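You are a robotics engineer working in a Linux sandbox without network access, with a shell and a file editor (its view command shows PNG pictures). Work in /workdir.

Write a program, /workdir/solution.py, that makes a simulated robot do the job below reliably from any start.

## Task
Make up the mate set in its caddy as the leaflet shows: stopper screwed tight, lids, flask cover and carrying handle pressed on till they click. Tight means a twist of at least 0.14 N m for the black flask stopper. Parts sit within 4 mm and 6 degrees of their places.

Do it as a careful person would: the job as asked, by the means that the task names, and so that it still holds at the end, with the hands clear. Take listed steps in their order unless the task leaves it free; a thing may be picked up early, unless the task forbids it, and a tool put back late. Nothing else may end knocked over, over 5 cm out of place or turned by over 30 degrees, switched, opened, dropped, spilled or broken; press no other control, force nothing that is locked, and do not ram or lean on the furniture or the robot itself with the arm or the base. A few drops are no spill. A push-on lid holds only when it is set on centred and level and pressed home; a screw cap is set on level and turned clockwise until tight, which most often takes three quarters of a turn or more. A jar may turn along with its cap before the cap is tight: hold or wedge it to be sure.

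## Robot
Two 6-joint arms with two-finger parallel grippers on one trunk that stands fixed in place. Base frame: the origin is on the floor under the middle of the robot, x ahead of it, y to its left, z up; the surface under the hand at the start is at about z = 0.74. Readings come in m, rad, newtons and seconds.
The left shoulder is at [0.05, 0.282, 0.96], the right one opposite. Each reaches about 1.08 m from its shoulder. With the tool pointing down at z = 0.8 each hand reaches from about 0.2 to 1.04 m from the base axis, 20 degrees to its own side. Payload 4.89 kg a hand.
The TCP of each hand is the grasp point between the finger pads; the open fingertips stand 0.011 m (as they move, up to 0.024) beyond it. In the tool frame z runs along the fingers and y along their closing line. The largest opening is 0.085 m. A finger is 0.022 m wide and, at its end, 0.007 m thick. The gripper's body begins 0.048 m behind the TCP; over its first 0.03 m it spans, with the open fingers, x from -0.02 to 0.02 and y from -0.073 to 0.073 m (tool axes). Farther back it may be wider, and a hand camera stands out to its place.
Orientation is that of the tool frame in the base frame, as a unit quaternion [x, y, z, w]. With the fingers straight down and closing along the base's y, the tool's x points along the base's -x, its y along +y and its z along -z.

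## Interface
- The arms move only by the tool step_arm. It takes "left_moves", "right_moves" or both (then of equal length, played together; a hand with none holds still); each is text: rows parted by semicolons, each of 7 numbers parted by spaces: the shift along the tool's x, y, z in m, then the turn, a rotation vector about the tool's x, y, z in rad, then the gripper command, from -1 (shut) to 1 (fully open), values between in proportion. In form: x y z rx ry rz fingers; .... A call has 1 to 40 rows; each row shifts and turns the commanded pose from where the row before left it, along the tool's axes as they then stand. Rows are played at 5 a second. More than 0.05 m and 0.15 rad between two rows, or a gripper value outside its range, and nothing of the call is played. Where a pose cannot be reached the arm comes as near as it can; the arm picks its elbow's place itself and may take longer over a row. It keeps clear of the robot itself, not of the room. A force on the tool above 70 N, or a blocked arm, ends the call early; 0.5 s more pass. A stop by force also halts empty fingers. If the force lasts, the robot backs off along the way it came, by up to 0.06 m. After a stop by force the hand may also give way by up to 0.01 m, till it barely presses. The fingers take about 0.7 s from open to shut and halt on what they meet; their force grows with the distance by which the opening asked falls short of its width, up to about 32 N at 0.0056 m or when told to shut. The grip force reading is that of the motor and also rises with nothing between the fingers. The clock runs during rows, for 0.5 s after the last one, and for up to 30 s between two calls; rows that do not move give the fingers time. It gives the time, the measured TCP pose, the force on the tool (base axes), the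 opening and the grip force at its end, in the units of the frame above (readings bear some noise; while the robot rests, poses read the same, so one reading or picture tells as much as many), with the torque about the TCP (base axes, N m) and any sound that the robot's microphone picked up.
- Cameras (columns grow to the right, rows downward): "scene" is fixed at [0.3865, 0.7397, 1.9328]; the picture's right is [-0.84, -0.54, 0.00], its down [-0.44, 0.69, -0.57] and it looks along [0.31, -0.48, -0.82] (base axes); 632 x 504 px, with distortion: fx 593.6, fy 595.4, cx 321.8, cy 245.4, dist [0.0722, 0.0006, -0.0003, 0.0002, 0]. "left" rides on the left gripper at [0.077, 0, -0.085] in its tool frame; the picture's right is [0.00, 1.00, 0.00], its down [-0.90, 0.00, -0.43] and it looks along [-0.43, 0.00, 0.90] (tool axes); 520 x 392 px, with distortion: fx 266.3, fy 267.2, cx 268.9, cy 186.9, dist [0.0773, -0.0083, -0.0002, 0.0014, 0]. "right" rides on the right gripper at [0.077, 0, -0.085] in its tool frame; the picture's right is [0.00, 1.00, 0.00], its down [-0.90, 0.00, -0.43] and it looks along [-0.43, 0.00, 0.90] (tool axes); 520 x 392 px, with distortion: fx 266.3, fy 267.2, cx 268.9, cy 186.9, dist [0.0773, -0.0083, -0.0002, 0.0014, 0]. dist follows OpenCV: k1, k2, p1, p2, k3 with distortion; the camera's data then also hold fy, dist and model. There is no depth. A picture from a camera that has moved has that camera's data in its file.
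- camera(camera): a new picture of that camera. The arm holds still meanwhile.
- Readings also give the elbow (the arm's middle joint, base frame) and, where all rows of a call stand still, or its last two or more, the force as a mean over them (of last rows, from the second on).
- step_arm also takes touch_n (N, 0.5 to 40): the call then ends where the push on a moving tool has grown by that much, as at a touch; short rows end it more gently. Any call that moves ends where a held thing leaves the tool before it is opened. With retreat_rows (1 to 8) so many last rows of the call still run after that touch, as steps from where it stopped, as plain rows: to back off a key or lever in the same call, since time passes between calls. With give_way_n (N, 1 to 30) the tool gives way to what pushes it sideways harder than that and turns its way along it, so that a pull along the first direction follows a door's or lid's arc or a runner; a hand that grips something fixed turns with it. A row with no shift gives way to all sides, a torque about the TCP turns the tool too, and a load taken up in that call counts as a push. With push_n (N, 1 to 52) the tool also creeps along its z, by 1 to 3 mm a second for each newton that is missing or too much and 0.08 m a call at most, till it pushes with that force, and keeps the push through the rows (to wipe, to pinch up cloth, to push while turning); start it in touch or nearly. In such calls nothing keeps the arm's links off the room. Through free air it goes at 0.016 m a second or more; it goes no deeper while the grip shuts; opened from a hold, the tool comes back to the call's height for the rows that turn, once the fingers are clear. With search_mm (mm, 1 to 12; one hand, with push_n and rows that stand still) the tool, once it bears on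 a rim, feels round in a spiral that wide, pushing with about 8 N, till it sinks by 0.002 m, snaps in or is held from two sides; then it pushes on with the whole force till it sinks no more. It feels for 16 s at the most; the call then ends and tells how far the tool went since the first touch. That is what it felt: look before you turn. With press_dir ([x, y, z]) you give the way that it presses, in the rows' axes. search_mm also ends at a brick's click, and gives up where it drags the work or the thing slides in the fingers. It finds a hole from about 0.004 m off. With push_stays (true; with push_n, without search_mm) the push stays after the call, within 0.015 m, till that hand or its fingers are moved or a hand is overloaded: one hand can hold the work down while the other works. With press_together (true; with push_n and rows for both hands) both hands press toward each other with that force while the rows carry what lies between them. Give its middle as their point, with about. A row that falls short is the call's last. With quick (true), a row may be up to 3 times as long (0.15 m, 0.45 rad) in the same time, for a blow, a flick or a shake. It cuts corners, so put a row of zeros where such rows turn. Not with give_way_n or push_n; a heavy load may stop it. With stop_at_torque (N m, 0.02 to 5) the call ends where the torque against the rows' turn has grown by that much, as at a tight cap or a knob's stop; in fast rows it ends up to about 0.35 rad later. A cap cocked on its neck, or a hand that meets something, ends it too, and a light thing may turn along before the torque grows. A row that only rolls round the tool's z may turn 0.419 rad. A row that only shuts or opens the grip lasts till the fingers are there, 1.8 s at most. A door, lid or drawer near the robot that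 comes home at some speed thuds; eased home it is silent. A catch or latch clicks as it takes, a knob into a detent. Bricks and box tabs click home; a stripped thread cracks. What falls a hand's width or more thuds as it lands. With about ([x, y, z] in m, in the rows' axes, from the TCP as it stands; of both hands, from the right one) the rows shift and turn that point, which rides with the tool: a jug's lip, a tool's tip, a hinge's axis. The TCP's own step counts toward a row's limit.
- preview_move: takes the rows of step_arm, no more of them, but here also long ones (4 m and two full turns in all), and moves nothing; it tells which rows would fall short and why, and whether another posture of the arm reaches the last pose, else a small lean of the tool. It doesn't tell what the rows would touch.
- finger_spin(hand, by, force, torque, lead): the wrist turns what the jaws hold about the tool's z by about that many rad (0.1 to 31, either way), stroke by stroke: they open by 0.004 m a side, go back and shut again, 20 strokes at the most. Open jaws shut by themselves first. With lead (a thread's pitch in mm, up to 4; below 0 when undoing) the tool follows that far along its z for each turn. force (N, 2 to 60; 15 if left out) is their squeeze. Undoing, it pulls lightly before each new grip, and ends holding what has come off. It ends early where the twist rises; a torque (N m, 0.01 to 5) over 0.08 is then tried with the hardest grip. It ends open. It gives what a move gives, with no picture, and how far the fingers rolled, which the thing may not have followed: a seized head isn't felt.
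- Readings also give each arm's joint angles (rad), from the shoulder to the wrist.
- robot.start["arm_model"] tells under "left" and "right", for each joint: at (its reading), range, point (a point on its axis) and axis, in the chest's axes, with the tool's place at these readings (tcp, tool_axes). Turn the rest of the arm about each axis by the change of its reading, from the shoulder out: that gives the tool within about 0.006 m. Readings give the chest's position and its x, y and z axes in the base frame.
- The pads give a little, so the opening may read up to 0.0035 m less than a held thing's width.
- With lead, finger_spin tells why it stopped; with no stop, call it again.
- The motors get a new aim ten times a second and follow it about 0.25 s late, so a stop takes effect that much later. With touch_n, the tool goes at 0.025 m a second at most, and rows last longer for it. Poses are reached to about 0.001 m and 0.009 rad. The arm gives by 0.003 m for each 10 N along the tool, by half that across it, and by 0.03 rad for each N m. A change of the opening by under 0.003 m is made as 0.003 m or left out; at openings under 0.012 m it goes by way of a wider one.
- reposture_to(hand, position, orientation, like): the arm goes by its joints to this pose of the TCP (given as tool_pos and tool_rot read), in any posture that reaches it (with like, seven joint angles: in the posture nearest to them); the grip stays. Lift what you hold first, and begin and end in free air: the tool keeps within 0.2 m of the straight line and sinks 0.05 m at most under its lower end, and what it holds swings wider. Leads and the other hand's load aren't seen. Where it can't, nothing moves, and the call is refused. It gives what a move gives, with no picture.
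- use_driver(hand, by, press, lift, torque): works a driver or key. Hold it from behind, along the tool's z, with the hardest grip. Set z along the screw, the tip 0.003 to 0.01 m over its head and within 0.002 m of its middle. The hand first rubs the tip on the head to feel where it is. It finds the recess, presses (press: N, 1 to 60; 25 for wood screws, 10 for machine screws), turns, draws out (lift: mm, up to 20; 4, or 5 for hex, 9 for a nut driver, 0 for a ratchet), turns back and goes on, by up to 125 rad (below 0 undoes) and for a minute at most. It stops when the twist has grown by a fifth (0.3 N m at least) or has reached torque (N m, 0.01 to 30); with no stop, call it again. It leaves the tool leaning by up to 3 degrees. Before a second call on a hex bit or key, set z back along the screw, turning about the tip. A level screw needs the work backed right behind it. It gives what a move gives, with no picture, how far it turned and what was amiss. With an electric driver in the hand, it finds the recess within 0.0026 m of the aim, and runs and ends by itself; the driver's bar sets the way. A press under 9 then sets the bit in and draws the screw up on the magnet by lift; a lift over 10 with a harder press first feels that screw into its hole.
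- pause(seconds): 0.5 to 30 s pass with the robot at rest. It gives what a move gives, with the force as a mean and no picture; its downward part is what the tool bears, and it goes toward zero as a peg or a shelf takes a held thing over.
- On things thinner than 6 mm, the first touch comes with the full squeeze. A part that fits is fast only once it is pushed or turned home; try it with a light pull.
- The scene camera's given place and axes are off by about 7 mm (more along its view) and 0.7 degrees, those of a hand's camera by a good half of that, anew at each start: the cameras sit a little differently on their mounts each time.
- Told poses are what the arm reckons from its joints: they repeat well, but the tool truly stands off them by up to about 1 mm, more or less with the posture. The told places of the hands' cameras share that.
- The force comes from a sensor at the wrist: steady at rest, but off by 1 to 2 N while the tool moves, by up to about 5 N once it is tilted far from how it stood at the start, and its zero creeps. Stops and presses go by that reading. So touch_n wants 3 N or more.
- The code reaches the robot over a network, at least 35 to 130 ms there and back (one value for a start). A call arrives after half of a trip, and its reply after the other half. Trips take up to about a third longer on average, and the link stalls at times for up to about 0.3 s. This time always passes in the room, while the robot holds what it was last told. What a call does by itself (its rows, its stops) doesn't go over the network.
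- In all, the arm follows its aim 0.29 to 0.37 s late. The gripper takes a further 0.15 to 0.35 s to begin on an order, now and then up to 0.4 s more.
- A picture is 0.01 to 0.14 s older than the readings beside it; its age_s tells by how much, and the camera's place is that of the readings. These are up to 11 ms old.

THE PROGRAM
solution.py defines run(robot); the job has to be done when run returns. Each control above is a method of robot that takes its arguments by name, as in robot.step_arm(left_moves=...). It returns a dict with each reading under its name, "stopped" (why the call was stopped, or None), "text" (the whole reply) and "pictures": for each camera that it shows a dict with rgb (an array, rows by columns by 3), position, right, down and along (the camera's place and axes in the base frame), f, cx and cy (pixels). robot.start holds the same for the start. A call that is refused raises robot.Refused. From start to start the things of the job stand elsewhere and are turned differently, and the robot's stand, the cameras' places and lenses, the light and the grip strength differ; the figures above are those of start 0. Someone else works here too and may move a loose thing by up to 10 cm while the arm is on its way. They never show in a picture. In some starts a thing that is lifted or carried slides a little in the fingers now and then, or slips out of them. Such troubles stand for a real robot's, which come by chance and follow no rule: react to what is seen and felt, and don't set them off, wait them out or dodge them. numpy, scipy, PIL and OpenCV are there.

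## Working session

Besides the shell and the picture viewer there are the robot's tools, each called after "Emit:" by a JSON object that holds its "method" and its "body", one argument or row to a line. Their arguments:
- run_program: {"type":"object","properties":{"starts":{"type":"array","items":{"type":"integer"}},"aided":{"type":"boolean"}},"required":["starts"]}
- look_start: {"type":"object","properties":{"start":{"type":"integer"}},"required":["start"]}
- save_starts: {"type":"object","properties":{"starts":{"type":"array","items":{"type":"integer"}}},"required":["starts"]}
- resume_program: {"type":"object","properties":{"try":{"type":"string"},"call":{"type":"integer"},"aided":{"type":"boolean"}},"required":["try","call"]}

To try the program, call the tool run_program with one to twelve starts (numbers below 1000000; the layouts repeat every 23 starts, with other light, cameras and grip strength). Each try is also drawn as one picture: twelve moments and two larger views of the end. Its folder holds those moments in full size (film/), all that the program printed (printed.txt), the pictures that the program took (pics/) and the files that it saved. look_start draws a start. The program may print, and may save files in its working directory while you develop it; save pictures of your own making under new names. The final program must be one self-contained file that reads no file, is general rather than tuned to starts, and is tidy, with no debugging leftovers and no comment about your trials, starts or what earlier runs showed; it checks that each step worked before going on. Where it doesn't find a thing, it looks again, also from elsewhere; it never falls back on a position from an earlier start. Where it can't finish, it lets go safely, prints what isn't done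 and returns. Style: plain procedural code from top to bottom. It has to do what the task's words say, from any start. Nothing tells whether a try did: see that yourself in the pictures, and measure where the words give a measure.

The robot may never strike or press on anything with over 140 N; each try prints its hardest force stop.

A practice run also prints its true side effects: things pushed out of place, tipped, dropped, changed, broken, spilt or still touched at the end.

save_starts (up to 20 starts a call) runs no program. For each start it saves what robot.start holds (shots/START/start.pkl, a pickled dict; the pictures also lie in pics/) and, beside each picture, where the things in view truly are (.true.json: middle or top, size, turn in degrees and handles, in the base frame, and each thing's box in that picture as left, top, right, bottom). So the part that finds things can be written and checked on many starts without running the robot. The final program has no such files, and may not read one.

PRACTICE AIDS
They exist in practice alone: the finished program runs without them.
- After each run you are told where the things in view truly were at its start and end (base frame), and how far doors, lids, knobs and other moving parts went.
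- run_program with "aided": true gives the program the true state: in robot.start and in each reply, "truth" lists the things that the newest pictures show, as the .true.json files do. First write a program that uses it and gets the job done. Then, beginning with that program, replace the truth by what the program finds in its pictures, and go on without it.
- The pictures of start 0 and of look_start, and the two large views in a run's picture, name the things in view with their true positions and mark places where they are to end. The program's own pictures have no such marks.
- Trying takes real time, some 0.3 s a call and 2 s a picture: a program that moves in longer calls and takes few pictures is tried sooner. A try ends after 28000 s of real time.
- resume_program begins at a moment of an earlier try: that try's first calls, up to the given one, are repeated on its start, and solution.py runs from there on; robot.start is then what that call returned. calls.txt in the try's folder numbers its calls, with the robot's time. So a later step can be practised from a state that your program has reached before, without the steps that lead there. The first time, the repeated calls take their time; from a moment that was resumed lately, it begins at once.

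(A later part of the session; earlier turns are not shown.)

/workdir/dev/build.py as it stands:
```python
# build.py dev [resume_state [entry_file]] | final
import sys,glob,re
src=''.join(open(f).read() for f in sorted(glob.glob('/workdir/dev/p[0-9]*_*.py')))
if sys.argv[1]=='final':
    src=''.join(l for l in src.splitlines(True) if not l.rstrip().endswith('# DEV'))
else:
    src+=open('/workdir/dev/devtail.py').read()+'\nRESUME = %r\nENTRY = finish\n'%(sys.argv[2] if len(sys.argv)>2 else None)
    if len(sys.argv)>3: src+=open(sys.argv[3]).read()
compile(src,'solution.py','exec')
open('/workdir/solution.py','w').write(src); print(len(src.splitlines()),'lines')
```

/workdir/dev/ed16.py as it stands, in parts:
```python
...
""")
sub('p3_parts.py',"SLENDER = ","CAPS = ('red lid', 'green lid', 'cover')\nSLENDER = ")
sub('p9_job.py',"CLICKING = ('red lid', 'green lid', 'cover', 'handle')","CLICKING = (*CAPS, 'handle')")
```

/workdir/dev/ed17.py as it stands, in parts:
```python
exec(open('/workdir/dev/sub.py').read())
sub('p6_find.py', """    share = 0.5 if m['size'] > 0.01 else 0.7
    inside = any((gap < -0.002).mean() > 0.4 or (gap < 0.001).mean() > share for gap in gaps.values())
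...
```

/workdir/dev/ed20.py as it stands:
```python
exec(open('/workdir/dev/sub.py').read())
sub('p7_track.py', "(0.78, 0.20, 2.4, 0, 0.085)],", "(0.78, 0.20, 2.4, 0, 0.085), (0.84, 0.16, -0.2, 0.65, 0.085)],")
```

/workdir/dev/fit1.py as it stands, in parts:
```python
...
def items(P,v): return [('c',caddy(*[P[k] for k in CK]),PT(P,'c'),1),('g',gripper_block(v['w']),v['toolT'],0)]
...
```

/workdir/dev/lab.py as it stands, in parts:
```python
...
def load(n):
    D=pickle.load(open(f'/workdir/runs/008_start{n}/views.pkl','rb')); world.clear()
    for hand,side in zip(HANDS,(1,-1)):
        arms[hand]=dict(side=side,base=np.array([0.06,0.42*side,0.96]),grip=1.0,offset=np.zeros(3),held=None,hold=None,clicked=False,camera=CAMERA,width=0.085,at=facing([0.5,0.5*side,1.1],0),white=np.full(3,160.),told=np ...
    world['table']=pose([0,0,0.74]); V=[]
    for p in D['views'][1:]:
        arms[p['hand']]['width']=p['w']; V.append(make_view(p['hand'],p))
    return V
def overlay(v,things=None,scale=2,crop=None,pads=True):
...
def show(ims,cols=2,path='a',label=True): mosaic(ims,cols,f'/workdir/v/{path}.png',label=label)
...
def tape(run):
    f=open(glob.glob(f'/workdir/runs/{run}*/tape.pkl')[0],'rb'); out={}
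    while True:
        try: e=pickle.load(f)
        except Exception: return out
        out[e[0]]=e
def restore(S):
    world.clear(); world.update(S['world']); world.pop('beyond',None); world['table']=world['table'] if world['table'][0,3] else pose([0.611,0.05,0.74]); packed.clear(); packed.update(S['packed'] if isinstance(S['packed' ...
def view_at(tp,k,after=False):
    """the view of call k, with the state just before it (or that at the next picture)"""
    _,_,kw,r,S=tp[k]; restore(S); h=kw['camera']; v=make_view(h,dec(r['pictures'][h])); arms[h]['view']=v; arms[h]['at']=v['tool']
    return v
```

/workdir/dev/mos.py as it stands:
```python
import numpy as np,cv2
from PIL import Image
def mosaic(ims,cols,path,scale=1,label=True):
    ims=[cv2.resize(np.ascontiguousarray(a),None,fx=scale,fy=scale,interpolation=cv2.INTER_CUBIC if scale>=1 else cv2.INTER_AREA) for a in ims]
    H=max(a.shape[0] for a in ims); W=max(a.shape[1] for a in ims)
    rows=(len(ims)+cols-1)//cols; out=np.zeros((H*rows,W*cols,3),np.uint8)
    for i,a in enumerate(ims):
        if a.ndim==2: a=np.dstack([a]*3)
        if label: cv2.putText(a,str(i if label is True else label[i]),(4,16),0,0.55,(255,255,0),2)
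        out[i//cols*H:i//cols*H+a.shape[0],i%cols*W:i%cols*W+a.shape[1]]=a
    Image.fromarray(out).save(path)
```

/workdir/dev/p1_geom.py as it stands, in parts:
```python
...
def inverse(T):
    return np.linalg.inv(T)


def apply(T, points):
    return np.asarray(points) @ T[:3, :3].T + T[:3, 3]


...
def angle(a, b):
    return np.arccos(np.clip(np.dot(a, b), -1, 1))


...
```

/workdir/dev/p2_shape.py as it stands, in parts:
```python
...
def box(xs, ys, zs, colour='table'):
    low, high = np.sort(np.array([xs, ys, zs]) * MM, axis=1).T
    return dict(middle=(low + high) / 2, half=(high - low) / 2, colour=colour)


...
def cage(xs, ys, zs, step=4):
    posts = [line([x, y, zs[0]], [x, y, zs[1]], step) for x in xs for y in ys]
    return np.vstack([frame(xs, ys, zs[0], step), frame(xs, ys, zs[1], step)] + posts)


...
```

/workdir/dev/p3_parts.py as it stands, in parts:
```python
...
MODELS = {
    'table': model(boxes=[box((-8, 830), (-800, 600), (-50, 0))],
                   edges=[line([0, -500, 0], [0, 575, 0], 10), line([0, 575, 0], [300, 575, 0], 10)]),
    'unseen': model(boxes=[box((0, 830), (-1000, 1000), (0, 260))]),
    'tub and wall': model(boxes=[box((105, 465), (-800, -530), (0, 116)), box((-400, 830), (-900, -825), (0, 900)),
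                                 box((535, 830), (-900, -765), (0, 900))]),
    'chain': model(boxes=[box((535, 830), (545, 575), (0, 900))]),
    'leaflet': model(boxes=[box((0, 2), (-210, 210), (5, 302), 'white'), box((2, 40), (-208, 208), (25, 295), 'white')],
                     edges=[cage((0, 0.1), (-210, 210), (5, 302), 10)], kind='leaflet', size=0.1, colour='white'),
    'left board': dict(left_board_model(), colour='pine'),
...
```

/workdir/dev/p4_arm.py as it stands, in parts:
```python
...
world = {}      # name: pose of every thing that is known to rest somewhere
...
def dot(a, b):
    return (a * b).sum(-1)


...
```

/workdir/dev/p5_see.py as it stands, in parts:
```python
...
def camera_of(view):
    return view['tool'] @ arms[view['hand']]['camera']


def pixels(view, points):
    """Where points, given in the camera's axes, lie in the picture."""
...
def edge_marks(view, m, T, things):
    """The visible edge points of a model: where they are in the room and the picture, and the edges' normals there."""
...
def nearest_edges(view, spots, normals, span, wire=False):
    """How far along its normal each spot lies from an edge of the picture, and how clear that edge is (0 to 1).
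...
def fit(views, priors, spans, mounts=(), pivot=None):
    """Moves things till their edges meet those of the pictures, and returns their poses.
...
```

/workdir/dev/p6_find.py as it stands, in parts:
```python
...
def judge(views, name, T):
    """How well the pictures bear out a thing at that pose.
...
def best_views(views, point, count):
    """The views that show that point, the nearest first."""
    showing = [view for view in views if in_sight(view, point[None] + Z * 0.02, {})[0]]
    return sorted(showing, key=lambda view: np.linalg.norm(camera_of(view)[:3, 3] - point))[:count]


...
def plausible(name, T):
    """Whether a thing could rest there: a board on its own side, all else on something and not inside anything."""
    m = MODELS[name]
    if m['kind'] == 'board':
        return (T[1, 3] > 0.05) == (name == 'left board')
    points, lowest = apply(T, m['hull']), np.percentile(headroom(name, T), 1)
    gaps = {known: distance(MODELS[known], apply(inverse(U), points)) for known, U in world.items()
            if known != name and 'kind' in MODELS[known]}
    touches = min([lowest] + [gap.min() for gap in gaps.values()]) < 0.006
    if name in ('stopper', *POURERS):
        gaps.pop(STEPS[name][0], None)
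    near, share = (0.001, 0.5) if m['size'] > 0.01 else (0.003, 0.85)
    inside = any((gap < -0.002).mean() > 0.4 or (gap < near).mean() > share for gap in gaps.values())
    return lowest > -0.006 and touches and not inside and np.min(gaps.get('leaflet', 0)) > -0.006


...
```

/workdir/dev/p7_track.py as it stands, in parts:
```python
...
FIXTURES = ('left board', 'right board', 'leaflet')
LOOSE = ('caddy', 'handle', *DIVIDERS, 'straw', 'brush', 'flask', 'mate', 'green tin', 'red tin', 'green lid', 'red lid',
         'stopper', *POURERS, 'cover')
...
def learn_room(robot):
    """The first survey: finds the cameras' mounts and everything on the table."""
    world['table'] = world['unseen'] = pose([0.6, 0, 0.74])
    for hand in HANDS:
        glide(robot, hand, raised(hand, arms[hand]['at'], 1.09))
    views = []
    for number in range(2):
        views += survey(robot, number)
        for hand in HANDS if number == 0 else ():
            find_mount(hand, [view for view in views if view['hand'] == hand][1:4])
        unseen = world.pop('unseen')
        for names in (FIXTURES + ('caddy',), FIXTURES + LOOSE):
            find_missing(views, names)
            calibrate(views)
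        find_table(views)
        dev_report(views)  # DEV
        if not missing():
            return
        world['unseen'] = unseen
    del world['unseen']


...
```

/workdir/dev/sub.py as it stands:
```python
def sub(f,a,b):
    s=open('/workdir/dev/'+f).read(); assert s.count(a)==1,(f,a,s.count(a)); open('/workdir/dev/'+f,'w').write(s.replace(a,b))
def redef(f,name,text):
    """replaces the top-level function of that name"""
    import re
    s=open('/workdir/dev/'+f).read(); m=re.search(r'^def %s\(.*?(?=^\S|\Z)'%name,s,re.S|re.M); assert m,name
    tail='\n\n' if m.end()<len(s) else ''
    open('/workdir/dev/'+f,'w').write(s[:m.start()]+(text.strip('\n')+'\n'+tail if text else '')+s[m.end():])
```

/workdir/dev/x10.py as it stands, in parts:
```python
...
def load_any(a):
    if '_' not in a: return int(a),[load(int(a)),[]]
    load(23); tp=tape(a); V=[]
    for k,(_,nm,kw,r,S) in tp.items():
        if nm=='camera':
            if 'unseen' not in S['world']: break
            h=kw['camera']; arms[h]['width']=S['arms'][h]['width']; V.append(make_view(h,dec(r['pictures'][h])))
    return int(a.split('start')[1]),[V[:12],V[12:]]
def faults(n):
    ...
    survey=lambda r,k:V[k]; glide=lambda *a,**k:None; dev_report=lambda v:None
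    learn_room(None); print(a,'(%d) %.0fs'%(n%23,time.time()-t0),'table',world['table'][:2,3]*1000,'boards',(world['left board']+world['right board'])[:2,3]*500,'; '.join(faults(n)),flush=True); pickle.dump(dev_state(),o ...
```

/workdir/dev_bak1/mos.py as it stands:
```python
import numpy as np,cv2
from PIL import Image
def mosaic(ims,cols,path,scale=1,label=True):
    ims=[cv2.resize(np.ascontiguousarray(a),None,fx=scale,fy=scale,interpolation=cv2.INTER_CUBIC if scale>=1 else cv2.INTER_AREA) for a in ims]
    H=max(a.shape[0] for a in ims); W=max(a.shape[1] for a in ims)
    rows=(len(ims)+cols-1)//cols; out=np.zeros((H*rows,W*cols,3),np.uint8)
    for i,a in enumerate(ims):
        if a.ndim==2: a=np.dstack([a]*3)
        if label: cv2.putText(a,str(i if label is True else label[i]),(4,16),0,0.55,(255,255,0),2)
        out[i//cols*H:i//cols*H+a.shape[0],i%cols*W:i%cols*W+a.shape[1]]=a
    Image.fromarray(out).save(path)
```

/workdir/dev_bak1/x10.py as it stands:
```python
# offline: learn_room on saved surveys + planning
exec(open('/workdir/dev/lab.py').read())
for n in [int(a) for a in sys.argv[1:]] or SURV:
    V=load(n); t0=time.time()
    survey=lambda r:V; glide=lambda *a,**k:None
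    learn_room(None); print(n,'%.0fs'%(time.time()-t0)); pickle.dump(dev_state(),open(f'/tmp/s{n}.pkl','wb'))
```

Emit:
{"method": "run_program", "body": {
  "starts": [137,129,134,135,119,122],
  "aided": true
}}

```text
start 137: the program ran to its end; ended at 86 s after 32 calls; force stops 0; side effects: none; picture: runs/033_start137/film.png
truly, at the start (base frame, m): mate caddy middle [0.751, 0.135, 0.768], turned -93.0 degrees; caddy divider middle [0.833, 0.378, 0.784], turned 1.0 degrees; caddy divider middle [0.878, 0.379, 0.784], turned 1.0 degrees; caddy divider middle [0.923, 0.379, 0.784], turned 1.0 degrees; slim blue flask middle [0.72, 0.666, 0.767], turned -175.0 degrees; small wooden mate middle [0.721, 0.397, 0.791], turned 90.0 degrees; steel mate straw middle [0.932, 0.474, 0.826], turned -89.0 degrees; straw brush middle [0.931, 0.534, 0.814], turned -89.0 degrees; green yerba tin middle [0.91, -0.095, 0.789], turned -90.0 degrees; white pourer middle [0.777, -0.222, 0.764], turned 93.0 degrees; red sugar tin middle [0.986, -0.128, 0.789], turned 85.0 degrees; white pourer middle [0.995, -0.05, 0.759], turned -101.0 degrees; black flask stopper middle [0.873, 0.616, 0.76], turned 179.0 degrees; steel flask cover middle [0.688, 0.568, 0.768], turned 109.0 degrees; green tin lid middle [0.689, -0.099, 0.769], turned 73.0 degrees; red tin lid middle [0.661, -0.207, 0.767], turned 97.0 degrees
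truly, at the end (base frame, m): mate caddy middle [0.751, 0.135, 0.768], turned -93.0 degrees; caddy divider middle [0.833, 0.378, 0.784], turned 1.0 degrees; caddy divider middle [0.878, 0.379, 0.784], turned 1.0 degrees; caddy divider middle [0.923, 0.379, 0.784], turned 1.0 degrees; slim blue flask middle [0.72, 0.666, 0.767], turned -175.0 degrees; small wooden mate middle [0.721, 0.397, 0.791], turned 90.0 degrees; steel mate straw middle [0.932, 0.474, 0.826], turned -89.0 degrees; straw brush middle [0.931, 0.534, 0.814], turned -89.0 degrees; green yerba tin middle [0.91, -0.095, 0.789], turned -90.0 degrees; white pourer middle [0.777, -0.222, 0.764], turned 93.0 degrees; red sugar tin middle [0.986, -0.128, 0.789], turned 85.0 degrees; white pourer middle [0.995, -0.05, 0.759], turned -101.0 degrees; black flask stopper middle [0.873, 0.616, 0.76], turned 179.0 degrees; steel flask cover middle [0.688, 0.568, 0.768], turned 109.0 degrees; green tin lid middle [0.689, -0.099, 0.769], turned 73.0 degrees; red tin lid middle [0.661, -0.207, 0.767], turned 97.0 degrees
leaflet [1080.2  197.5  736.6] []
t 86 cpu 37 packed 0 troubles 0

start 129: the program ran to its end; ended at 85 s after 32 calls; force stops 0; side effects: none; picture: runs/033_start129/film.png
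truly, at the start (base frame, m): mate caddy middle [0.826, 0.131, 0.768], turned -13.0 degrees; caddy divider middle [0.83, 0.33, 0.784], turned 0.0 degrees; caddy divider middle [0.875, 0.33, 0.784], turned 0.0 degrees; caddy divider middle [0.92, 0.33, 0.784], turned 0.0 degrees; slim blue flask middle [0.87, 0.504, 0.822], turned -79.0 degrees; small wooden mate middle [0.713, 0.33, 0.791], turned -96.0 degrees; steel mate straw middle [0.93, 0.425, 0.826], turned -90.0 degrees; straw brush middle [0.93, 0.485, 0.813], turned -90.0 degrees; green yerba tin middle [0.944, -0.077, 0.784], turned 123.0 degrees; white pourer middle [0.817, -0.127, 0.764], turned -6.0 degrees; red sugar tin middle [0.999, -0.197, 0.785], turned -141.0 degrees; white pourer middle [0.813, -0.236, 0.764], turned -92.0 degrees; black flask stopper middle [0.644, 0.461, 0.76], turned -90.0 degrees; steel flask cover middle [0.785, 0.495, 0.771], turned -165.0 degrees; green tin lid middle [0.668, -0.098, 0.766], turned 178.0 degrees; red tin lid middle [0.728, -0.232, 0.769], turned 178.0 degrees
truly, at the end (base frame, m): mate caddy middle [0.826, 0.131, 0.768], turned -13.0 degrees; caddy divider middle [0.83, 0.33, 0.784], turned 0.0 degrees; caddy divider middle [0.875, 0.33, 0.784], turned 0.0 degrees; caddy divider middle [0.92, 0.33, 0.784], turned 0.0 degrees; slim blue flask middle [0.87, 0.504, 0.822], turned -79.0 degrees; small wooden mate middle [0.713, 0.33, 0.791], turned -96.0 degrees; steel mate straw middle [0.93, 0.425, 0.826], turned -90.0 degrees; straw brush middle [0.93, 0.485, 0.813], turned -90.0 degrees; green yerba tin middle [0.944, -0.077, 0.784], turned 123.0 degrees; white pourer middle [0.817, -0.127, 0.764], turned -6.0 degrees; red sugar tin middle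 [0.999, -0.197, 0.785], turned -141.0 degrees; white pourer middle [0.813, -0.236, 0.764], turned -92.0 degrees; black flask stopper middle [0.644, 0.461, 0.76], turned -90.0 degrees; steel flask cover middle [0.785, 0.495, 0.771], turned -165.0 degrees; green tin lid middle [0.668, -0.098, 0.766], turned 178.0 degrees; red tin lid middle [0.728, -0.232, 0.769], turned 178.0 degrees
leaflet [1075.6  134.1  737. ] []
t 85 cpu 30 packed 0 troubles 0

start 134: the program ran to its end; ended at 83 s after 32 calls; force stops 0; side effects: none; picture: runs/033_start134/film.png
truly, at the start (base frame, m): mate caddy middle [0.846, 0.021, 0.768], turned -170.0 degrees; caddy divider middle [0.832, 0.174, 0.784], turned 2.0 degrees; caddy divider middle [0.877, 0.176, 0.784], turned 2.0 degrees; caddy divider middle [0.922, 0.177, 0.784], turned 2.0 degrees; slim blue flask middle [0.815, 0.341, 0.822], turned -40.0 degrees; small wooden mate middle [0.729, 0.166, 0.791], turned 173.0 degrees; steel mate straw middle [0.929, 0.273, 0.826], turned -88.0 degrees; straw brush middle [0.927, 0.333, 0.813], turned -88.0 degrees; green yerba tin middle [0.861, -0.305, 0.789], turned 175.0 degrees; white pourer middle [1.002, -0.379, 0.761], turned 70.0 degrees; red sugar tin middle [0.832, -0.414, 0.789], turned -93.0 degrees; white pourer middle [1.001, -0.275, 0.761], turned -107.0 degrees; black flask stopper middle [0.651, 0.252, 0.754], turned -74.0 degrees; steel flask cover middle [0.726, 0.336, 0.771], turned -76.0 degrees; green tin lid middle [0.709, -0.253, 0.769], turned 18.0 degrees; red tin lid middle [0.738, -0.356, 0.769], turned -38.0 degrees
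truly, at the end (base frame, m): mate caddy middle [0.846, 0.021, 0.768], turned -170.0 degrees; caddy divider middle [0.832, 0.174, 0.784], turned 2.0 degrees; caddy divider middle [0.877, 0.176, 0.784], turned 2.0 degrees; caddy divider middle [0.922, 0.177, 0.784], turned 2.0 degrees; slim blue flask middle [0.815, 0.341, 0.822], turned -40.0 degrees; small wooden mate middle [0.729, 0.166, 0.791], turned 173.0 degrees; steel mate straw middle [0.929, 0.273, 0.826], turned -88.0 degrees; straw brush middle [0.927, 0.333, 0.813], turned -88.0 degrees; green yerba tin middle [0.861, -0.305, 0.789], turned 175.0 degrees; white pourer middle [1.002, -0.379, 0.761], turned 70.0 degrees; red sugar tin middle [0.832, -0.414, 0.789], turned -93.0 degrees; white pourer middle [1.001, -0.275, 0.761], turned -107.0 degrees; black flask stopper middle [0.651, 0.252, 0.754], turned -74.0 degrees; steel flask cover middle [0.726, 0.336, 0.771], turned -76.0 degrees; green tin lid middle [0.709, -0.253, 0.769], turned 18.0 degrees; red tin lid middle [0.738, -0.356, 0.769], turned -38.0 degrees
leaflet [1090.6  -60.   736.7] []
t 83 cpu 28 packed 0 troubles 0

start 135: the program ran to its end; ended at 84 s after 32 calls; force stops 0; side effects: none; picture: runs/033_start135/film.png
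truly, at the start (base frame, m): mate caddy middle [0.809, 0.123, 0.768], turned -157.0 degrees; caddy divider middle [0.83, 0.33, 0.784], turned 0.0 degrees; caddy divider middle [0.875, 0.33, 0.784], turned 0.0 degrees; caddy divider middle [0.92, 0.33, 0.784], turned 0.0 degrees; slim blue flask middle [1.067, 0.362, 0.767], turned 93.0 degrees; small wooden mate middle [0.745, 0.327, 0.791], turned -90.0 degrees; steel mate straw middle [0.93, 0.425, 0.826], turned -90.0 degrees; straw brush middle [0.93, 0.485, 0.814], turned -90.0 degrees; green yerba tin middle [0.91, -0.145, 0.789], turned -90.0 degrees; white pourer middle [0.913, -0.24, 0.764], turned 113.0 degrees; red sugar tin middle [1.011, -0.161, 0.784], turned -56.0 degrees; white pourer middle [0.815, -0.258, 0.764], turned 101.0 degrees; black flask stopper middle [0.99, 0.52, 0.754], turned -82.0 degrees; steel flask cover middle [0.722, 0.505, 0.771], turned -128.0 degrees; green tin lid middle [0.659, -0.099, 0.764], turned 64.0 degrees; red tin lid middle [0.726, -0.198, 0.769], turned 134.0 degrees
truly, at the end (base frame, m): mate caddy middle [0.809, 0.123, 0.768], turned -157.0 degrees; caddy divider middle [0.92, 0.33, 0.784], turned 0.0 degrees; slim blue flask middle [1.067, 0.362, 0.767], turned 93.0 degrees; small wooden mate middle [0.745, 0.327, 0.791], turned -90.0 degrees; steel mate straw middle [0.93, 0.425, 0.826], turned -90.0 degrees; green yerba tin middle [0.91, -0.145, 0.789], turned -90.0 degrees; white pourer middle [0.913, -0.24, 0.764], turned 113.0 degrees; red sugar tin middle [1.011, -0.161, 0.784], turned -56.0 degrees; white pourer middle [0.815, -0.258, 0.764], turned 101.0 degrees; black flask stopper middle [0.99, 0.52, 0.754], turned -82.0 degrees; steel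 flask cover middle [0.722, 0.505, 0.771], turned -128.0 degrees; green tin lid middle [0.659, -0.099, 0.764], turned 64.0 degrees; red tin lid middle [0.726, -0.198, 0.769], turned 134.0 degrees; carrying handle middle [0.83, -0.32, 0.858], turned 0.0 degrees; tin parts board middle [0.83, -0.22, 0.759], turned -90.0 degrees
leaflet [1058.6  131.3  736.2] []
t 84 cpu 32 packed 0 troubles 0

start 119: the program ran to its end; ended at 86 s after 32 calls; force stops 0; side effects: none; picture: runs/033_start119/film.png
truly, at the start (base frame, m): mate caddy middle [0.824, 0.124, 0.768], turned 37.0 degrees; caddy divider middle [0.828, 0.378, 0.784], turned 0.0 degrees; caddy divider middle [0.873, 0.379, 0.784], turned 0.0 degrees; caddy divider middle [0.918, 0.379, 0.784], turned 0.0 degrees; slim blue flask middle [0.823, 0.509, 0.822], turned -33.0 degrees; small wooden mate middle [0.743, 0.375, 0.791], turned -90.0 degrees; steel mate straw middle [0.927, 0.474, 0.826], turned -90.0 degrees; straw brush middle [0.927, 0.534, 0.813], turned -90.0 degrees; green yerba tin middle [0.899, -0.078, 0.789], turned -5.0 degrees; white pourer middle [0.823, -0.161, 0.764], turned 53.0 degrees; red sugar tin middle [0.91, -0.19, 0.789], turned -90.0 degrees; white pourer middle [0.984, -0.146, 0.764], turned -179.0 degrees; black flask stopper middle [0.694, 0.461, 0.766], turned -121.0 degrees; steel flask cover middle [0.669, 0.547, 0.769], turned -62.0 degrees; green tin lid middle [0.744, -0.071, 0.769], turned -153.0 degrees; red tin lid middle [0.74, -0.19, 0.769], turned 180.0 degrees
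truly, at the end (base frame, m): mate caddy middle [0.824, 0.124, 0.768], turned 37.0 degrees; caddy divider middle [0.828, 0.378, 0.784], turned 0.0 degrees; caddy divider middle [0.873, 0.379, 0.784], turned 0.0 degrees; caddy divider middle [0.918, 0.379, 0.784], turned 0.0 degrees; slim blue flask middle [0.823, 0.509, 0.822], turned -33.0 degrees; small wooden mate middle [0.743, 0.375, 0.791], turned -90.0 degrees; steel mate straw middle [0.927, 0.474, 0.826], turned -90.0 degrees; straw brush middle [0.927, 0.534, 0.813], turned -90.0 degrees; green yerba tin middle [0.899, -0.078, 0.789], turned -5.0 degrees; white pourer middle [0.823, -0.161, 0.764], turned 53.0 degrees; red sugar tin middle [0.91, -0.19, 0.789], turned -90.0 degrees; white pourer middle [0.984, -0.146, 0.764], turned -179.0 degrees; black flask stopper middle [0.694, 0.461, 0.766], turned -121.0 degrees; steel flask cover middle [0.669, 0.547, 0.769], turned -62.0 degrees; green tin lid middle [0.744, -0.071, 0.769], turned -153.0 degrees; red tin lid middle [0.74, -0.19, 0.769], turned 180.0 degrees
leaflet [1041.9  230.8  736.1] []
t 85 cpu 32 packed 0 troubles 0

start 122: the program ran to its end; ended at 84 s after 32 calls; force stops 0; side effects: none; picture: runs/033_start122/film.png
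truly, at the start (base frame, m): mate caddy middle [0.845, 0.097, 0.768], turned 27.0 degrees; caddy divider middle [0.873, 0.33, 0.784], turned -3.0 degrees; caddy divider middle [0.918, 0.328, 0.784], turned -3.0 degrees; caddy divider middle [0.963, 0.325, 0.784], turned -3.0 degrees; slim blue flask middle [0.875, 0.444, 0.822], turned -179.0 degrees; small wooden mate middle [0.762, 0.316, 0.791], turned 166.0 degrees; steel mate straw middle [0.979, 0.419, 0.826], turned -93.0 degrees; straw brush middle [0.982, 0.479, 0.813], turned -93.0 degrees; green yerba tin middle [1.017, -0.022, 0.769], turned 9.0 degrees; white pourer middle [0.911, -0.16, 0.764], turned -180.0 degrees; red sugar tin middle [1.005, -0.228, 0.789], turned -109.0 degrees; white pourer middle [0.844, -0.236, 0.764], turned 139.0 degrees; black flask stopper middle [0.743, 0.408, 0.766], turned -13.0 degrees; steel flask cover middle [0.882, 0.549, 0.767], turned 134.0 degrees; green tin lid middle [0.727, -0.084, 0.764], turned 33.0 degrees; red tin lid middle [0.711, -0.251, 0.767], turned 135.0 degrees
truly, at the end (base frame, m): mate caddy middle [0.845, 0.097, 0.768], turned 27.0 degrees; caddy divider middle [0.918, 0.328, 0.784], turned -3.0 degrees; caddy divider middle [0.963, 0.325, 0.784], turned -3.0 degrees; steel mate straw middle [0.979, 0.419, 0.826], turned -93.0 degrees; straw brush middle [0.982, 0.479, 0.813], turned -93.0 degrees; green yerba tin middle [1.017, -0.022, 0.769], turned 9.0 degrees; white pourer middle [0.911, -0.16, 0.764], turned -180.0 degrees; red sugar tin middle [1.005, -0.228, 0.789], turned -109.0 degrees; white pourer middle [0.844, -0.236, 0.764], turned 139.0 degrees; green tin lid middle [0.727, -0.084, 0.764], turned 33.0 degrees; red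 tin lid middle [0.711, -0.251, 0.767], turned 135.0 degrees; carrying handle middle [0.88, -0.32, 0.858], turned 0.0 degrees; tin parts board middle [0.88, -0.22, 0.759], turned -90.0 degrees
leaflet [1097.9  173.3  736.9] []
t 84 cpu 32 packed 0 troubles 0
```

```bash
cd /workdir/dev; export OMP_NUM_THREADS=1 OPENBLAS_NUM_THREADS=1; grep -h -m1 "^  leaflet" ../runs/033*/log.txt; cat > x87.py <<'E'
exec(open('/workdir/dev/lab.py').read())
ims=[]
for d in sorted(glob.glob('/workdir/runs/033_*')):
    tp=tape(d.split('/')[-1]); ks=[k for k,e in tp.items() if e[1]=='camera']
    S=pickle.load(open(glob.glob(d+'/state_*.pkl')[0],'rb'))
    for k in (ks[6],ks[13]):
        v=view_at(tp,k); restore(S); ims.append(overlay(v,{'leaflet':world['leaflet']},1,pads=False)[:300])
show([cv2.resize(i,None,fx=0.75,fy=0.75,interpolation=cv2.INTER_AREA) for i in ims],4)
E
python x87.py
```

```text
  leaflet [1135.5  226.   859.3] y-3 T30 n274 e41 w28 c76 
  leaflet [1191.1  165.1  860.2] y-5 T30 n264 e44 w22 c80 
  leaflet [1165.8  109.1  860.2] y-15 T30 n262 e50 w46 c78 
  leaflet [1182.  -80.  860.] y-12 T30 n276 e44 w35 c78 
  leaflet [1151.8  122.3  859.5] y-6 T30 n294 e53 w37 c78 
  leaflet [1173.8  200.2  859.8] y2 T30 n276 e46 w32 c77 
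```

View /workdir/v/a.png

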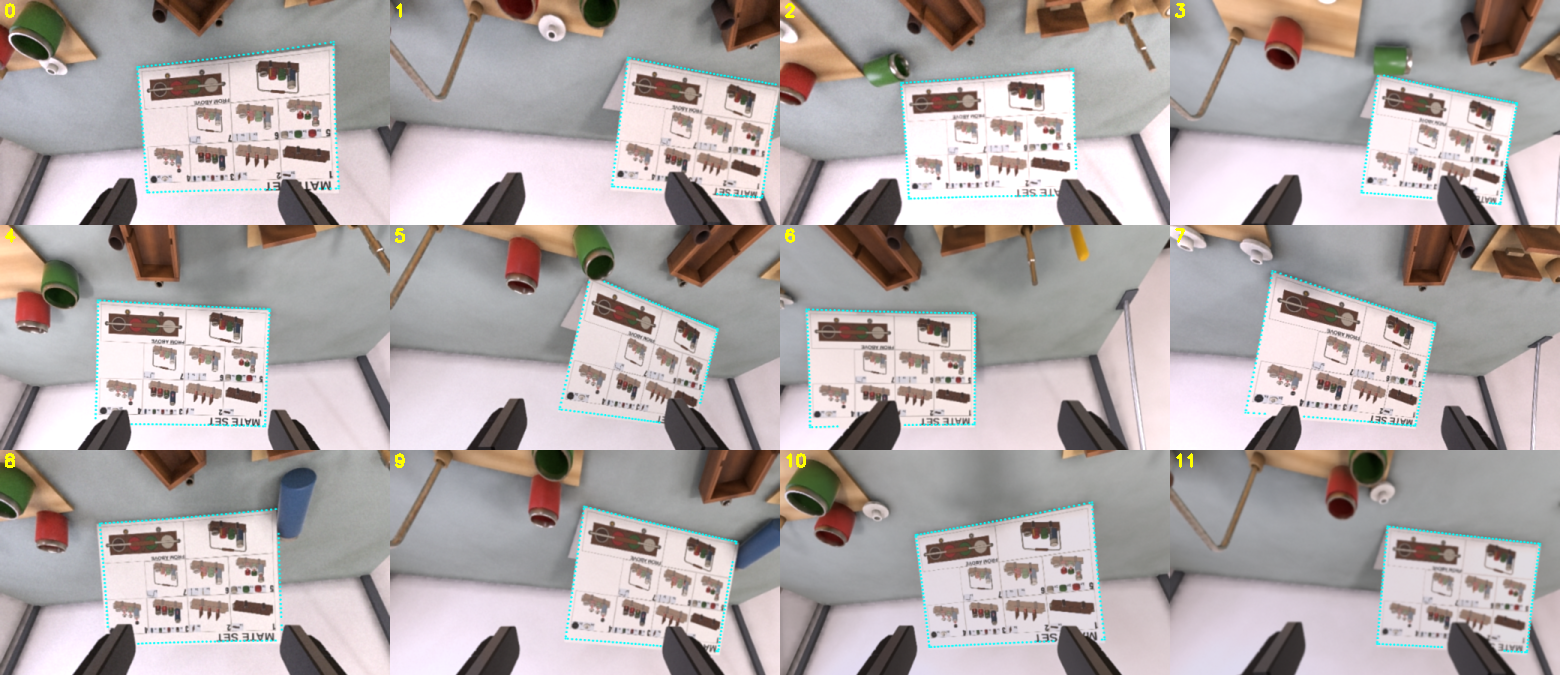

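```bash
cd /workdir/dev; export OMP_NUM_THREADS=1 OPENBLAS_NUM_THREADS=1; cat > x88.py <<'E'
exec(open('/workdir/dev/lab.py').read())
for d in sorted(glob.glob('/workdir/runs/033_*')):
    tp=tape(d.split('/')[-1]); ks=[k for k,e in tp.items() if e[1]=='camera']
    S=pickle.load(open(glob.glob(d+'/state_*.pkl')[0],'rb'))
    V=[view_at(tp,k) for k in ks]; restore(S); T=world['leaflet']
    near=best_views(V,apply(T,MODELS['leaflet']['centre']),4)
    U=fit(near,{'leaflet':(T,np.array([.02,.02,.02,.001,.1,.1]))},(5,3,2,2))['leaflet']
    out=[]
    for P in (T,U):
        v=judge(near,'leaflet',P); out.append('T%.1f z%.1f e%.0f w%.0f'%(np.degrees(angle(P[:3,2],Z)),P[2,3]*1000,v['edges']*100,v['weakest']*100))
    res={}
    for v in near:
        pts,sp,nn=edge_marks(v,MODELS['leaflet'],U,{**world,'leaflet':U}); o,c=nearest_edges(v,sp,nn,3); L=apply(inverse(U),pts)
        mid=pixels(v,apply(inverse(camera_of(v)),apply(U,MODELS['leaflet']['centre'])[None])); sg=np.sign(dot(nn,sp-mid))
        for nm,m in dict(b=L[:,2]<0.006,t=L[:,2]>0.301,l=L[:,1]>0.209,r=L[:,1]<-0.209).items(): res.setdefault(nm,[]).append(np.c_[o*sg,c][m])
    print(d[-3:],len(near),out,{k:'%.1f/%.2f'%tuple(np.median(np.vstack(x),0)) for k,x in res.items()})
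E
python x88.py
```

```text
119 2 ['T29.8 z736.1 e41 w28', 'T30.1 z740.9 e61 w51'] {'b': '-0.1/0.97', 't': '2.1/0.66', 'l': '0.2/0.98', 'r': '0.5/0.96'}
122 2 ['T29.8 z736.9 e44 w22', 'T30.1 z741.0 e66 w56'] {'b': '0.1/0.97', 't': '1.6/0.66', 'l': '0.1/0.98', 'r': '0.2/0.93'}
129 2 ['T29.8 z737.0 e50 w46', 'T29.7 z739.4 e64 w58'] {'b': '-0.0/0.98', 't': '2.2/0.38', 'l': '0.3/0.97', 'r': '0.3/0.97'}
134 2 ['T29.8 z736.7 e44 w35', 'T29.8 z741.0 e70 w62'] {'b': '-0.0/0.97', 't': '1.6/0.83', 'l': '0.1/0.97', 'r': '0.2/0.96'}
135 3 ['T29.8 z736.2 e53 w37', 'T30.0 z744.4 e69 w55'] {'b': '0.0/0.97', 't': '0.3/0.64', 'l': '-0.3/0.97', 'r': '0.0/0.95'}
137 2 ['T29.8 z736.6 e46 w32', 'T30.0 z741.0 e69 w60'] {'b': '0.0/0.95', 't': '1.5/0.65', 'l': '0.0/0.95', 'r': '0.0/0.92'}
```

```bash
cd /workdir/dev; export OMP_NUM_THREADS=1 OPENBLAS_NUM_THREADS=1; cat > ed21.py <<'E'
exec(open('/workdir/dev/sub.py').read())
sub('p3_parts.py', "box((0, 2), (-210, 210), (5, 302), 'white')", "box((0, 2), (-210, 210), (0, 305), 'white')")
sub('p3_parts.py', "cage((0, 0.1), (-210, 210), (5, 302), 10)", "cage((0, 0.1), (-210, 210), (5.5, 305), 10)")
E
python ed21.py; sed -i 's/V\[:12\],V\[12:\]/V[:14],V[14:]/' x10.py; sed -i "s/'; '.join(faults(n)),flush=True)/'; '.join(faults(n)),'LEAF',world.get('leaflet',STILL)[:3,3]*1000,'leaflet' in world and {k:round(float(x),2) for k,x in judge(best_views(V[0],apply(world['leaflet'],MODELS['leaflet']['centre']),4),'leaflet',world['leaflet']).items()},flush=True)/" x10.py; (python x10.py 033_start119 033_start122 033_start129 > /tmp/a1 2>&1 & python x10.py 033_start134 033_start135 033_start137 > /tmp/a2 2>&1; wait); cat /tmp/a1 /tmp/a2
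```

```text
033_start119 (4) 27s table [612.1 144.8] boards [824.2 141.9]  LEAF [1044.3  231.2  740.5] {'count': 266.0, 'edges': 0.6, 'colour': 0.77, 'weakest': 0.51, 'evidence': 151.48}
033_start122 (7) 23s table [661.1  93.3] boards [873.8  92.3]  LEAF [1096.5  173.3  740.2] {'count': 267.0, 'edges': 0.53, 'colour': 0.79, 'weakest': 0.47, 'evidence': 139.75}
033_start129 (14) 23s table [611.   93.8] boards [819.4  94.3] stopper [-5.  1. -2.] T33/90 LEAF [1075.3  133.6  740.7] {'count': 262.0, 'edges': 0.59, 'colour': 0.78, 'weakest': 0.54, 'evidence': 148.56}
033_start134 (19) 31s table [611.  -57.5] boards [825.6 -62.4]  LEAF [1087.5  -58.9  740.3] {'count': 272.0, 'edges': 0.59, 'colour': 0.77, 'weakest': 0.47, 'evidence': 155.42}
033_start135 (20) 32s table [611.3  93.5] boards [825.   94.7] flask MISSING; red tin [-2.  3.  1.] T22/18; green lid [1. 3. 3.] T12/13 LEAF [1055.2  138.5  740.2] {'count': 299.0, 'edges': 0.48, 'colour': 0.76, 'weakest': 0.25, 'evidence': 132.58}
033_start137 (22) 33s table [611.7 143.1] boards [826.2 141.4]  LEAF [1078.2  196.9  740.2] {'count': 270.0, 'edges': 0.73, 'colour': 0.77, 'weakest': 0.66, 'evidence': 187.02}
```

```bash
cd /workdir/dev; export OMP_NUM_THREADS=1 OPENBLAS_NUM_THREADS=1; cat > ed22.py <<'E'
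exec(open('/workdir/dev/sub.py').read())
sub('p7_track.py', "for names in (FIXTURES + ('caddy',), FIXTURES + LOOSE):", "for names in (FIXTURES[:2] + ('caddy',), FIXTURES + LOOSE):")
E
python ed22.py; (python x10.py 033_start119 033_start122 033_start129 > /tmp/a1 2>&1 & python x10.py 033_start134 033_start135 033_start137 > /tmp/a2 2>&1; wait); cat /tmp/a1 /tmp/a2 | cut -c1-16,60-
```

```text
033_start119 (4)9]  LEAF [1044.2  232.9  740.7] {'count': 266.0, 'edges': 0.64, 'colour': 0.78, 'weakest': 0.48, 'evidence': 163.8}
033_start122 (7)3]  LEAF [1098.9  173.1  740.6] {'count': 268.0, 'edges': 0.72, 'colour': 0.8, 'weakest': 0.68, 'evidence': 194.44}
033_start129 (14.3] stopper [-5.  1. -2.] T33/90 LEAF [1074.4  134.   740.1] {'count': 261.0, 'edges': 0.64, 'colour': 0.79, 'weakest': 0.61, 'evidence': 165.23}
033_start134 (19.4]  LEAF [1089.   -59.3  741. ] {'count': 272.0, 'edges': 0.79, 'colour': 0.77, 'weakest': 0.73, 'evidence': 207.39}
033_start135 (20.7] red tin [-2.  3.  1.] T23/18; green lid [1. 3. 3.] T12/13 LEAF [1054.8  128.5  740.8] {'count': 300.0, 'edges': 0.67, 'colour': 0.77, 'weakest': 0.56, 'evidence': 191.83}
033_start137 (22.4]  LEAF [1079.1  196.9  740.6] {'count': 267.0, 'edges': 0.77, 'colour': 0.77, 'weakest': 0.72, 'evidence': 195.95}
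```

```bash
cd /workdir/dev; export OMP_NUM_THREADS=1 OPENBLAS_NUM_THREADS=1; cat > ed23.py <<'E'
exec(open('/workdir/dev/sub.py').read())
sub('p6_find.py', "np.min(gaps.get('leaflet', 0)) > -0.006", "np.percentile(gaps.get('leaflet', 0), 2) > -0.006")
E
python ed23.py; python build.py dev; cp p*.py ../backup/; cat p4_arm.py
```

```text
2359 lines


# ---------------------------------------------------------------- the arms: what they reach and what they would touch

UPPER_ARM, FOREARM, SIDESTEP, WRIST, HAND = 0.425, 0.392, 0.134, 0.1, 0.242
LOWEST = np.array([-2.9, -1.6, 0.22, -1.1, 0.45, -2.92])
HIGHEST = np.array([2.9, 1.9, 2.7, 4.7, 2.7, 2.92])
WIDEST = 0.085
CAMERA = pose([0.077, 0, -0.085]) @ turn(-Y * 0.445) @ turn(Z * np.pi / 2)
HANDS = ('left', 'right')

arms = {}       # hand: its pose, opening, forces, camera mount and what it holds
world = {}      # name: pose of every thing that is known to rest somewhere
lost = {}       # name: where a part was when it slipped or went missing


def other(hand):
    return HANDS[hand == 'left']


def dot(a, b):
    return (a * b).sum(-1)


def facing(at, yaw, lean=0.0):
    """The tool pose with the fingers down, leaning the way that the camera looks."""
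    return pose(at) @ turn(Z * yaw) @ turn(Y * (np.pi - lean))


def arm_plane(bearing):
    ahead = np.stack([np.cos(bearing), np.sin(bearing), np.zeros_like(bearing)], -1)
    return ahead, np.cross(Z, ahead)


def joints(hand, poses):
    """The joint angles for a stack of tool poses."""
    side, along = arms[hand]['side'], poses[..., :3, 2]
    wrist = poses[..., :3, 3] - along * HAND - arms[hand]['base']
    out = np.maximum(np.hypot(wrist[..., 0], wrist[..., 1]), SIDESTEP)
    bearing = np.arctan2(wrist[..., 1], wrist[..., 0]) + side * np.arcsin(SIDESTEP / out)
    ahead, left = arm_plane(bearing)
    link = np.cross(along, left)
    link /= np.linalg.norm(link, axis=-1, keepdims=True) + 1e-12
    u, v = dot(wrist - link * WRIST, ahead), (wrist - link * WRIST)[..., 2]
    elbow = np.arccos(np.clip((u * u + v * v - UPPER_ARM ** 2 - FOREARM ** 2) / (2 * UPPER_ARM * FOREARM), -1, 1))
    shoulder = np.arctan2(u, v) - np.arctan2(FOREARM * np.sin(elbow), UPPER_ARM + FOREARM * np.cos(elbow))
    pitch = shoulder + elbow + np.arctan2(link[..., 2], dot(link, ahead))
    yaw = np.arccos(np.clip(-side * dot(along, left), -1, 1))
    roll = -side * np.arctan2(dot(poses[..., :3, 1], link), -dot(poses[..., :3, 0], link))
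    return np.stack([-side * bearing, shoulder, elbow, pitch, yaw, roll], -1)


def reaches(hand, poses, slack=0):
    """Whether the arm takes those poses within its joints' ranges, with its wrist clear of the robot's body."""
    q = joints(hand, poses)
    out = UPPER_ARM * np.sin(q[..., 1]) + FOREARM * np.sin(q[..., 1] + q[..., 2])
    folded = (q[..., 4] > 2.5 + slack) & (q[..., 3] > 1.8)
    return ((q > LOWEST - slack) & (q < HIGHEST + slack)).all(-1) & (out > 0.215 - 0.1 * slack) & ~folded


def skeleton(hand, q):
    """For a stack of joint angles: the corners of the arm from the shoulder to the wrist, and the tool poses."""
    side, base = arms[hand]['side'], arms[hand]['base']
    ahead, left = arm_plane(-side * q[:, 0])
    shoulder, elbow, pitch, yaw, roll = (q[:, k, None] for k in range(1, 6))
    inward = -side * left * SIDESTEP
    bend = base + UPPER_ARM * (np.sin(shoulder) * ahead + np.cos(shoulder) * Z)
    end = bend + FOREARM * (np.sin(shoulder + elbow) * ahead + np.cos(shoulder + elbow) * Z)
    link = np.cos(pitch - shoulder - elbow) * ahead + np.sin(pitch - shoulder - elbow) * Z
    wrist = end + inward + link * WRIST
    along = np.sin(yaw) * np.cross(left, link) - side * np.cos(yaw) * left
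    x = -np.cos(roll) * link + side * np.sin(roll) * np.cross(along, link)
    poses = np.tile(np.eye(4), (len(q), 1, 1))
    poses[:, :3] = np.stack([x, np.cross(along, x), along, wrist + along * HAND], -1)
    corners = [base + inward, bend + inward, bend, end, end + inward * 0.05, end + inward - link * 0.025, wrist,
               wrist - along * 0.025, wrist + along * 0.09]
    return np.stack(corners, 1), poses


def fingertip(width):
    """How far the fingertips stand beyond the TCP."""
    return np.sqrt(0.0575 ** 2 - (width / 2 - 0.0057) ** 2) - 0.033


def gripper_balls(width):
    """Balls (x, y, z, radius) that cover the gripper and its camera."""
    tip, half = fingertip(width) / MM, width / 2 / MM
    finger = [(x, half + 3.5, tip - z, 3.5) for x in (-7.5, -2.5, 2.5, 7.5) for z in (3.5, 9, 15)]
    finger += [(x, half + y, tip, 0) for x in (-11, 11) for y in (0, 7)]
    finger += [(x, half + 7, tip - z, 7) for x in (-6, 6) for z in (16, 24, 32, 40)]
    for x in (-9, 9):
        finger += [(x, half + y, tip - 49, 12) for y in (9, 20)]
        finger += [(x, 13 + (half - 5.5) * k, -77 + (tip + 33) * k, 11) for k in (0.3, 0.65)]
        finger += [(x, 62 + (half - 37) * k, -88 + (tip + 37) * k, 14) for k in (0, 0.35, 0.7)]
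    finger += [(x, 24, -84, 21) for x in (-12, 12)]
    finger += [(-45, 7, -z, 15.5) for z in (93, 113)]
    body = [(0, 0, -z, 43) for z in (106, 125, 145)] + [(83, 0, -97, 26), (52, 0, -118, 20)]
    return np.vstack([finger, np.array(finger) * [1, -1, 1, 1], body]) * MM


def arm_balls(hand, poses, width, load):
    """Middles (pose, ball, 3) and radii of the balls that cover an arm, its gripper and the points of its load."""
    corners = skeleton(hand, joints(hand, poses))[0]
    links = [corners[:, k, None] + (corners[:, k + 1] - corners[:, k])[:, None] * np.linspace(0, 1, count)[:, None]
             for k, count in enumerate((8, 3, 13, 1, 6, 5, 1, 5))]
    balls = gripper_balls(width)
    if load is not None:
        balls = np.vstack([balls, np.c_[load, np.zeros(len(load))]])
    middles = np.concatenate(links + [balls[:, :3] @ poses[:, :3, :3].transpose(0, 2, 1) + poses[:, None, :3, 3]], 1)
    return middles, np.r_[np.full(11, 0.07), np.full(14, 0.065), np.full(17, 0.042), balls[:, 3]]


def load_of(hand):
    """Points on what the hand holds, in the tool's axes."""
    arm = arms[hand]
    return apply(arm['hold'], MODELS[arm['held']]['hull'][::3]) if arm['held'] else None


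def gap_to_things(middles, radii, things):
    """The least distance, up to 0.04 m, of each set of balls from the things (name: pose)."""
    points, sizes = middles.reshape(-1, 3), np.tile(radii, len(middles))
    gaps = np.full(len(points), 0.04)
    for name, T in things.items():
        m = MODELS[name]
        low, high = apply(T, m['hull']).min(0) - 0.04, apply(T, m['hull']).max(0) + 0.04
        near = np.flatnonzero((points[:, 2] - sizes < high[2]) & (points[:, 1] + sizes > low[1]))
        near = near[((points[near] + sizes[near, None] > low) & (points[near] - sizes[near, None] < high)).all(1)]
        if len(near):
            gaps[near] = np.minimum(gaps[near], distance(m, apply(inverse(T), points[near])) - sizes[near])
    return gaps.reshape(len(middles), -1).min(1)


def gap_to_arm(middles, radii, hand, at, width):
    """The least distance, up to 0.06 m, of each set of balls from an arm whose tool stands at that pose.

    The upper arms are given a wider berth.
    """
    gaps = np.full(len(middles), 0.06)
    theirs, sizes = arm_balls(hand, at[None], width, load_of(hand))
    radii, sizes = (values + 0.025 * (values >= 0.07) for values in (radii, sizes))
    for middle, size in zip(theirs[0], sizes):
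        if size > 0.006 and np.abs(middles[..., 1] - middle[1]).min() < 0.2:
            gaps = np.minimum(gaps, (np.linalg.norm(middles - middle, axis=2) - radii - size).min(1))
    return gaps


def clearance(hand, poses, width, load=None, things=None, slack=0):
    """The least distance of the arm from the things, or from the room and the other arm; -1 where it cannot reach."""
    gaps = np.full(len(poses), -1.0)
    within = np.flatnonzero(reaches(hand, poses, slack))
    if len(within):
        middles, radii = arm_balls(hand, poses[within], width, load)
        gaps[within] = gap_to_things(middles, radii, world if things is None else things)
        if things is None:
            partner = arms[other(hand)]
            apart = gap_to_arm(middles, radii, other(hand), partner['at'], partner['width'])
            gaps[within] = np.minimum(gaps[within], apart - 0.01)
    return gaps


# ---------------------------------------------------------------- moving

def note_readings(reply, hands):
    for hand in hands:
        arm = arms[hand]
        arm['told'] = pose(reply[hand + '_tool_pos'], Rotation.from_quat(reply[hand + '_tool_rot']).as_matrix())
        arm['at'] = pose(arm['offset']) @ arm['told']
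        arm['width'] = min(reply[hand + '_gripper_width'], WIDEST)
        arm['force'], arm['twist'] = np.array(reply[hand + '_force']), reply[hand + '_moment'][2]
        arm['clicked'] = arm['clicked'] or any(sound in str(reply.get('heard')) for sound in ('snap', 'click'))
    return reply


def play(robot, hand, steps, **options):
    """Plays steps (shift and turn in the tool's axes) with the fingers as they were last told.

    Where the arm followed, its pose is reckoned from the steps, so that the noise of the readings does not add up.
    """
    arm = arms[hand]
    for first in range(0, len(steps), 40):
        rows, aim = steps[first:first + 40], functools.reduce(np.matmul, map(nudge, steps[first:first + 40]), arm['at'])
        text = '; '.join(' '.join('%.6f' % v for v in [*row, arm['grip']]) for row in rows)
        reply = note_readings(robot.step_arm(**{hand + '_moves': text}, **options), [hand])
        if arm['held'] and (arm['width'] < 0.003 or 'left the tool' in str(reply['stopped'])):
            raise Trouble('the %s slipped out of the fingers' % arm['held'])
        if reply['stopped']:
            break
        if 'push_n' not in options and (np.abs(difference(aim, arm['at'])) < [0.002] * 3 + [0.02] * 3).all():
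            arm['at'] = aim
    return reply


def steps_along(poses):
    return [difference(A, B) for A, B in zip(poses, poses[1:])]


def straight(A, B, step=0.04):
    """Poses on the straight way from A to B."""
    six = difference(A, B)
    count = int(max(np.linalg.norm(six[:3]) / step, np.linalg.norm(six[3:]) / 0.12)) + 1
    return np.array([A @ nudge(six * k) for k in np.linspace(0, 1, count + 1)])


def sweep(hand, A, B, step):
    """Poses on the way from A to B on which every joint turns evenly."""
    first, last = joints(hand, np.array([A, B]))
    for count in range(1, 200):
        poses = skeleton(hand, np.linspace(first, last, count + 1))[1]
        shifts = np.linalg.norm(np.diff(poses[:, :3, 3], axis=0), axis=1)
        turns = np.arccos(np.clip(((poses[1:, :3, :3] * poses[:-1, :3, :3]).sum((1, 2)) - 1) / 2, -1, 1))
        if shifts.max() < step and turns.max() < step * 3:
            break
    return poses


def raised(hand, T, height):
    """The pose straight above T, drawn in towards the shoulder where the arm is too short for that."""
    T = pose(Z * max(height - T[2, 3], 0)) @ T
    inward = unit((arms[hand]['base'] - T[:3, 3]) * [1, 1, 0])
    for _ in range(30):
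        if joints(hand, T)[2] < LOWEST[2]:
            T = pose(inward * 0.01) @ T
    return T


def route(hand, goal, margin=0.02):
    """The corners of the lowest free way to the goal: up, across and down; and whether it is narrow. Or None.

    An empty hand that has far to go passes over the tallest of the loose things, wherever they may stand by now.
    """
    start, load = arms[hand]['at'], load_of(hand)
    gaps = functools.partial(clearance, hand, width=arms[hand]['width'], load=load, slack=0.045)
    ends = np.minimum(gaps(np.array([start, goal])) - 0.002, margin)
    aloft = 0.94 if load is None and np.linalg.norm((goal - start)[:2, 3]) > 0.05 else 0
    for needed in (margin, 0.008, 0):
        for height in np.arange(max(min(start[2, 3], goal[2, 3]), aloft), 1.3, 0.03):
            up, down = raised(hand, start, height), raised(hand, goal, height)
            legs = (straight(start, up, 0.01), sweep(hand, up, down, 0.02), straight(down, goal, 0.01))
            if all(gaps(legs[k]).min() >= least for k, least in ((1, needed), (0, min(ends[0], needed)), (2, min(ends[1], needed)))):
                return start, up, down, goal, min(needed, *ends) < 0.008


def travel(robot, hand, goal):
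    """Goes to the goal round everything that is known."""
    corners = route(hand, goal)
    if not corners:
        raise Trouble('there is no free way for the %s hand' % hand)
    start, up, down, goal, narrow = corners
    step = 0.035 if arms[hand]['held'] else 0.047
    rise, rests = (0.02, 2) if narrow else (step, 1)
    way = np.concatenate([straight(start, up, rise), [up] * rests, sweep(hand, up, down, step), [down] * rests,
                          straight(down, goal, rise), [goal]])
    reply = play(robot, hand, steps_along(way))
    if reply['stopped'] or np.linalg.norm(arms[hand]['at'][:3, 3] - goal[:3, 3]) > 0.01:
        raise Trouble('the %s hand did not arrive: %s' % (hand, reply['stopped']))


def glide(robot, hand, goal, step=0.03, **options):
    """Goes straight to the goal; tells why it stopped short, if it did."""
    return play(robot, hand, steps_along(straight(arms[hand]['at'], goal, step)), **options)['stopped']


def set_fingers(robot, hand, width):
    arms[hand]['grip'] = float(np.clip(2 * width / WIDEST - 1, -1, 1))
    play(robot, hand, [np.zeros(6)] * 2)
```

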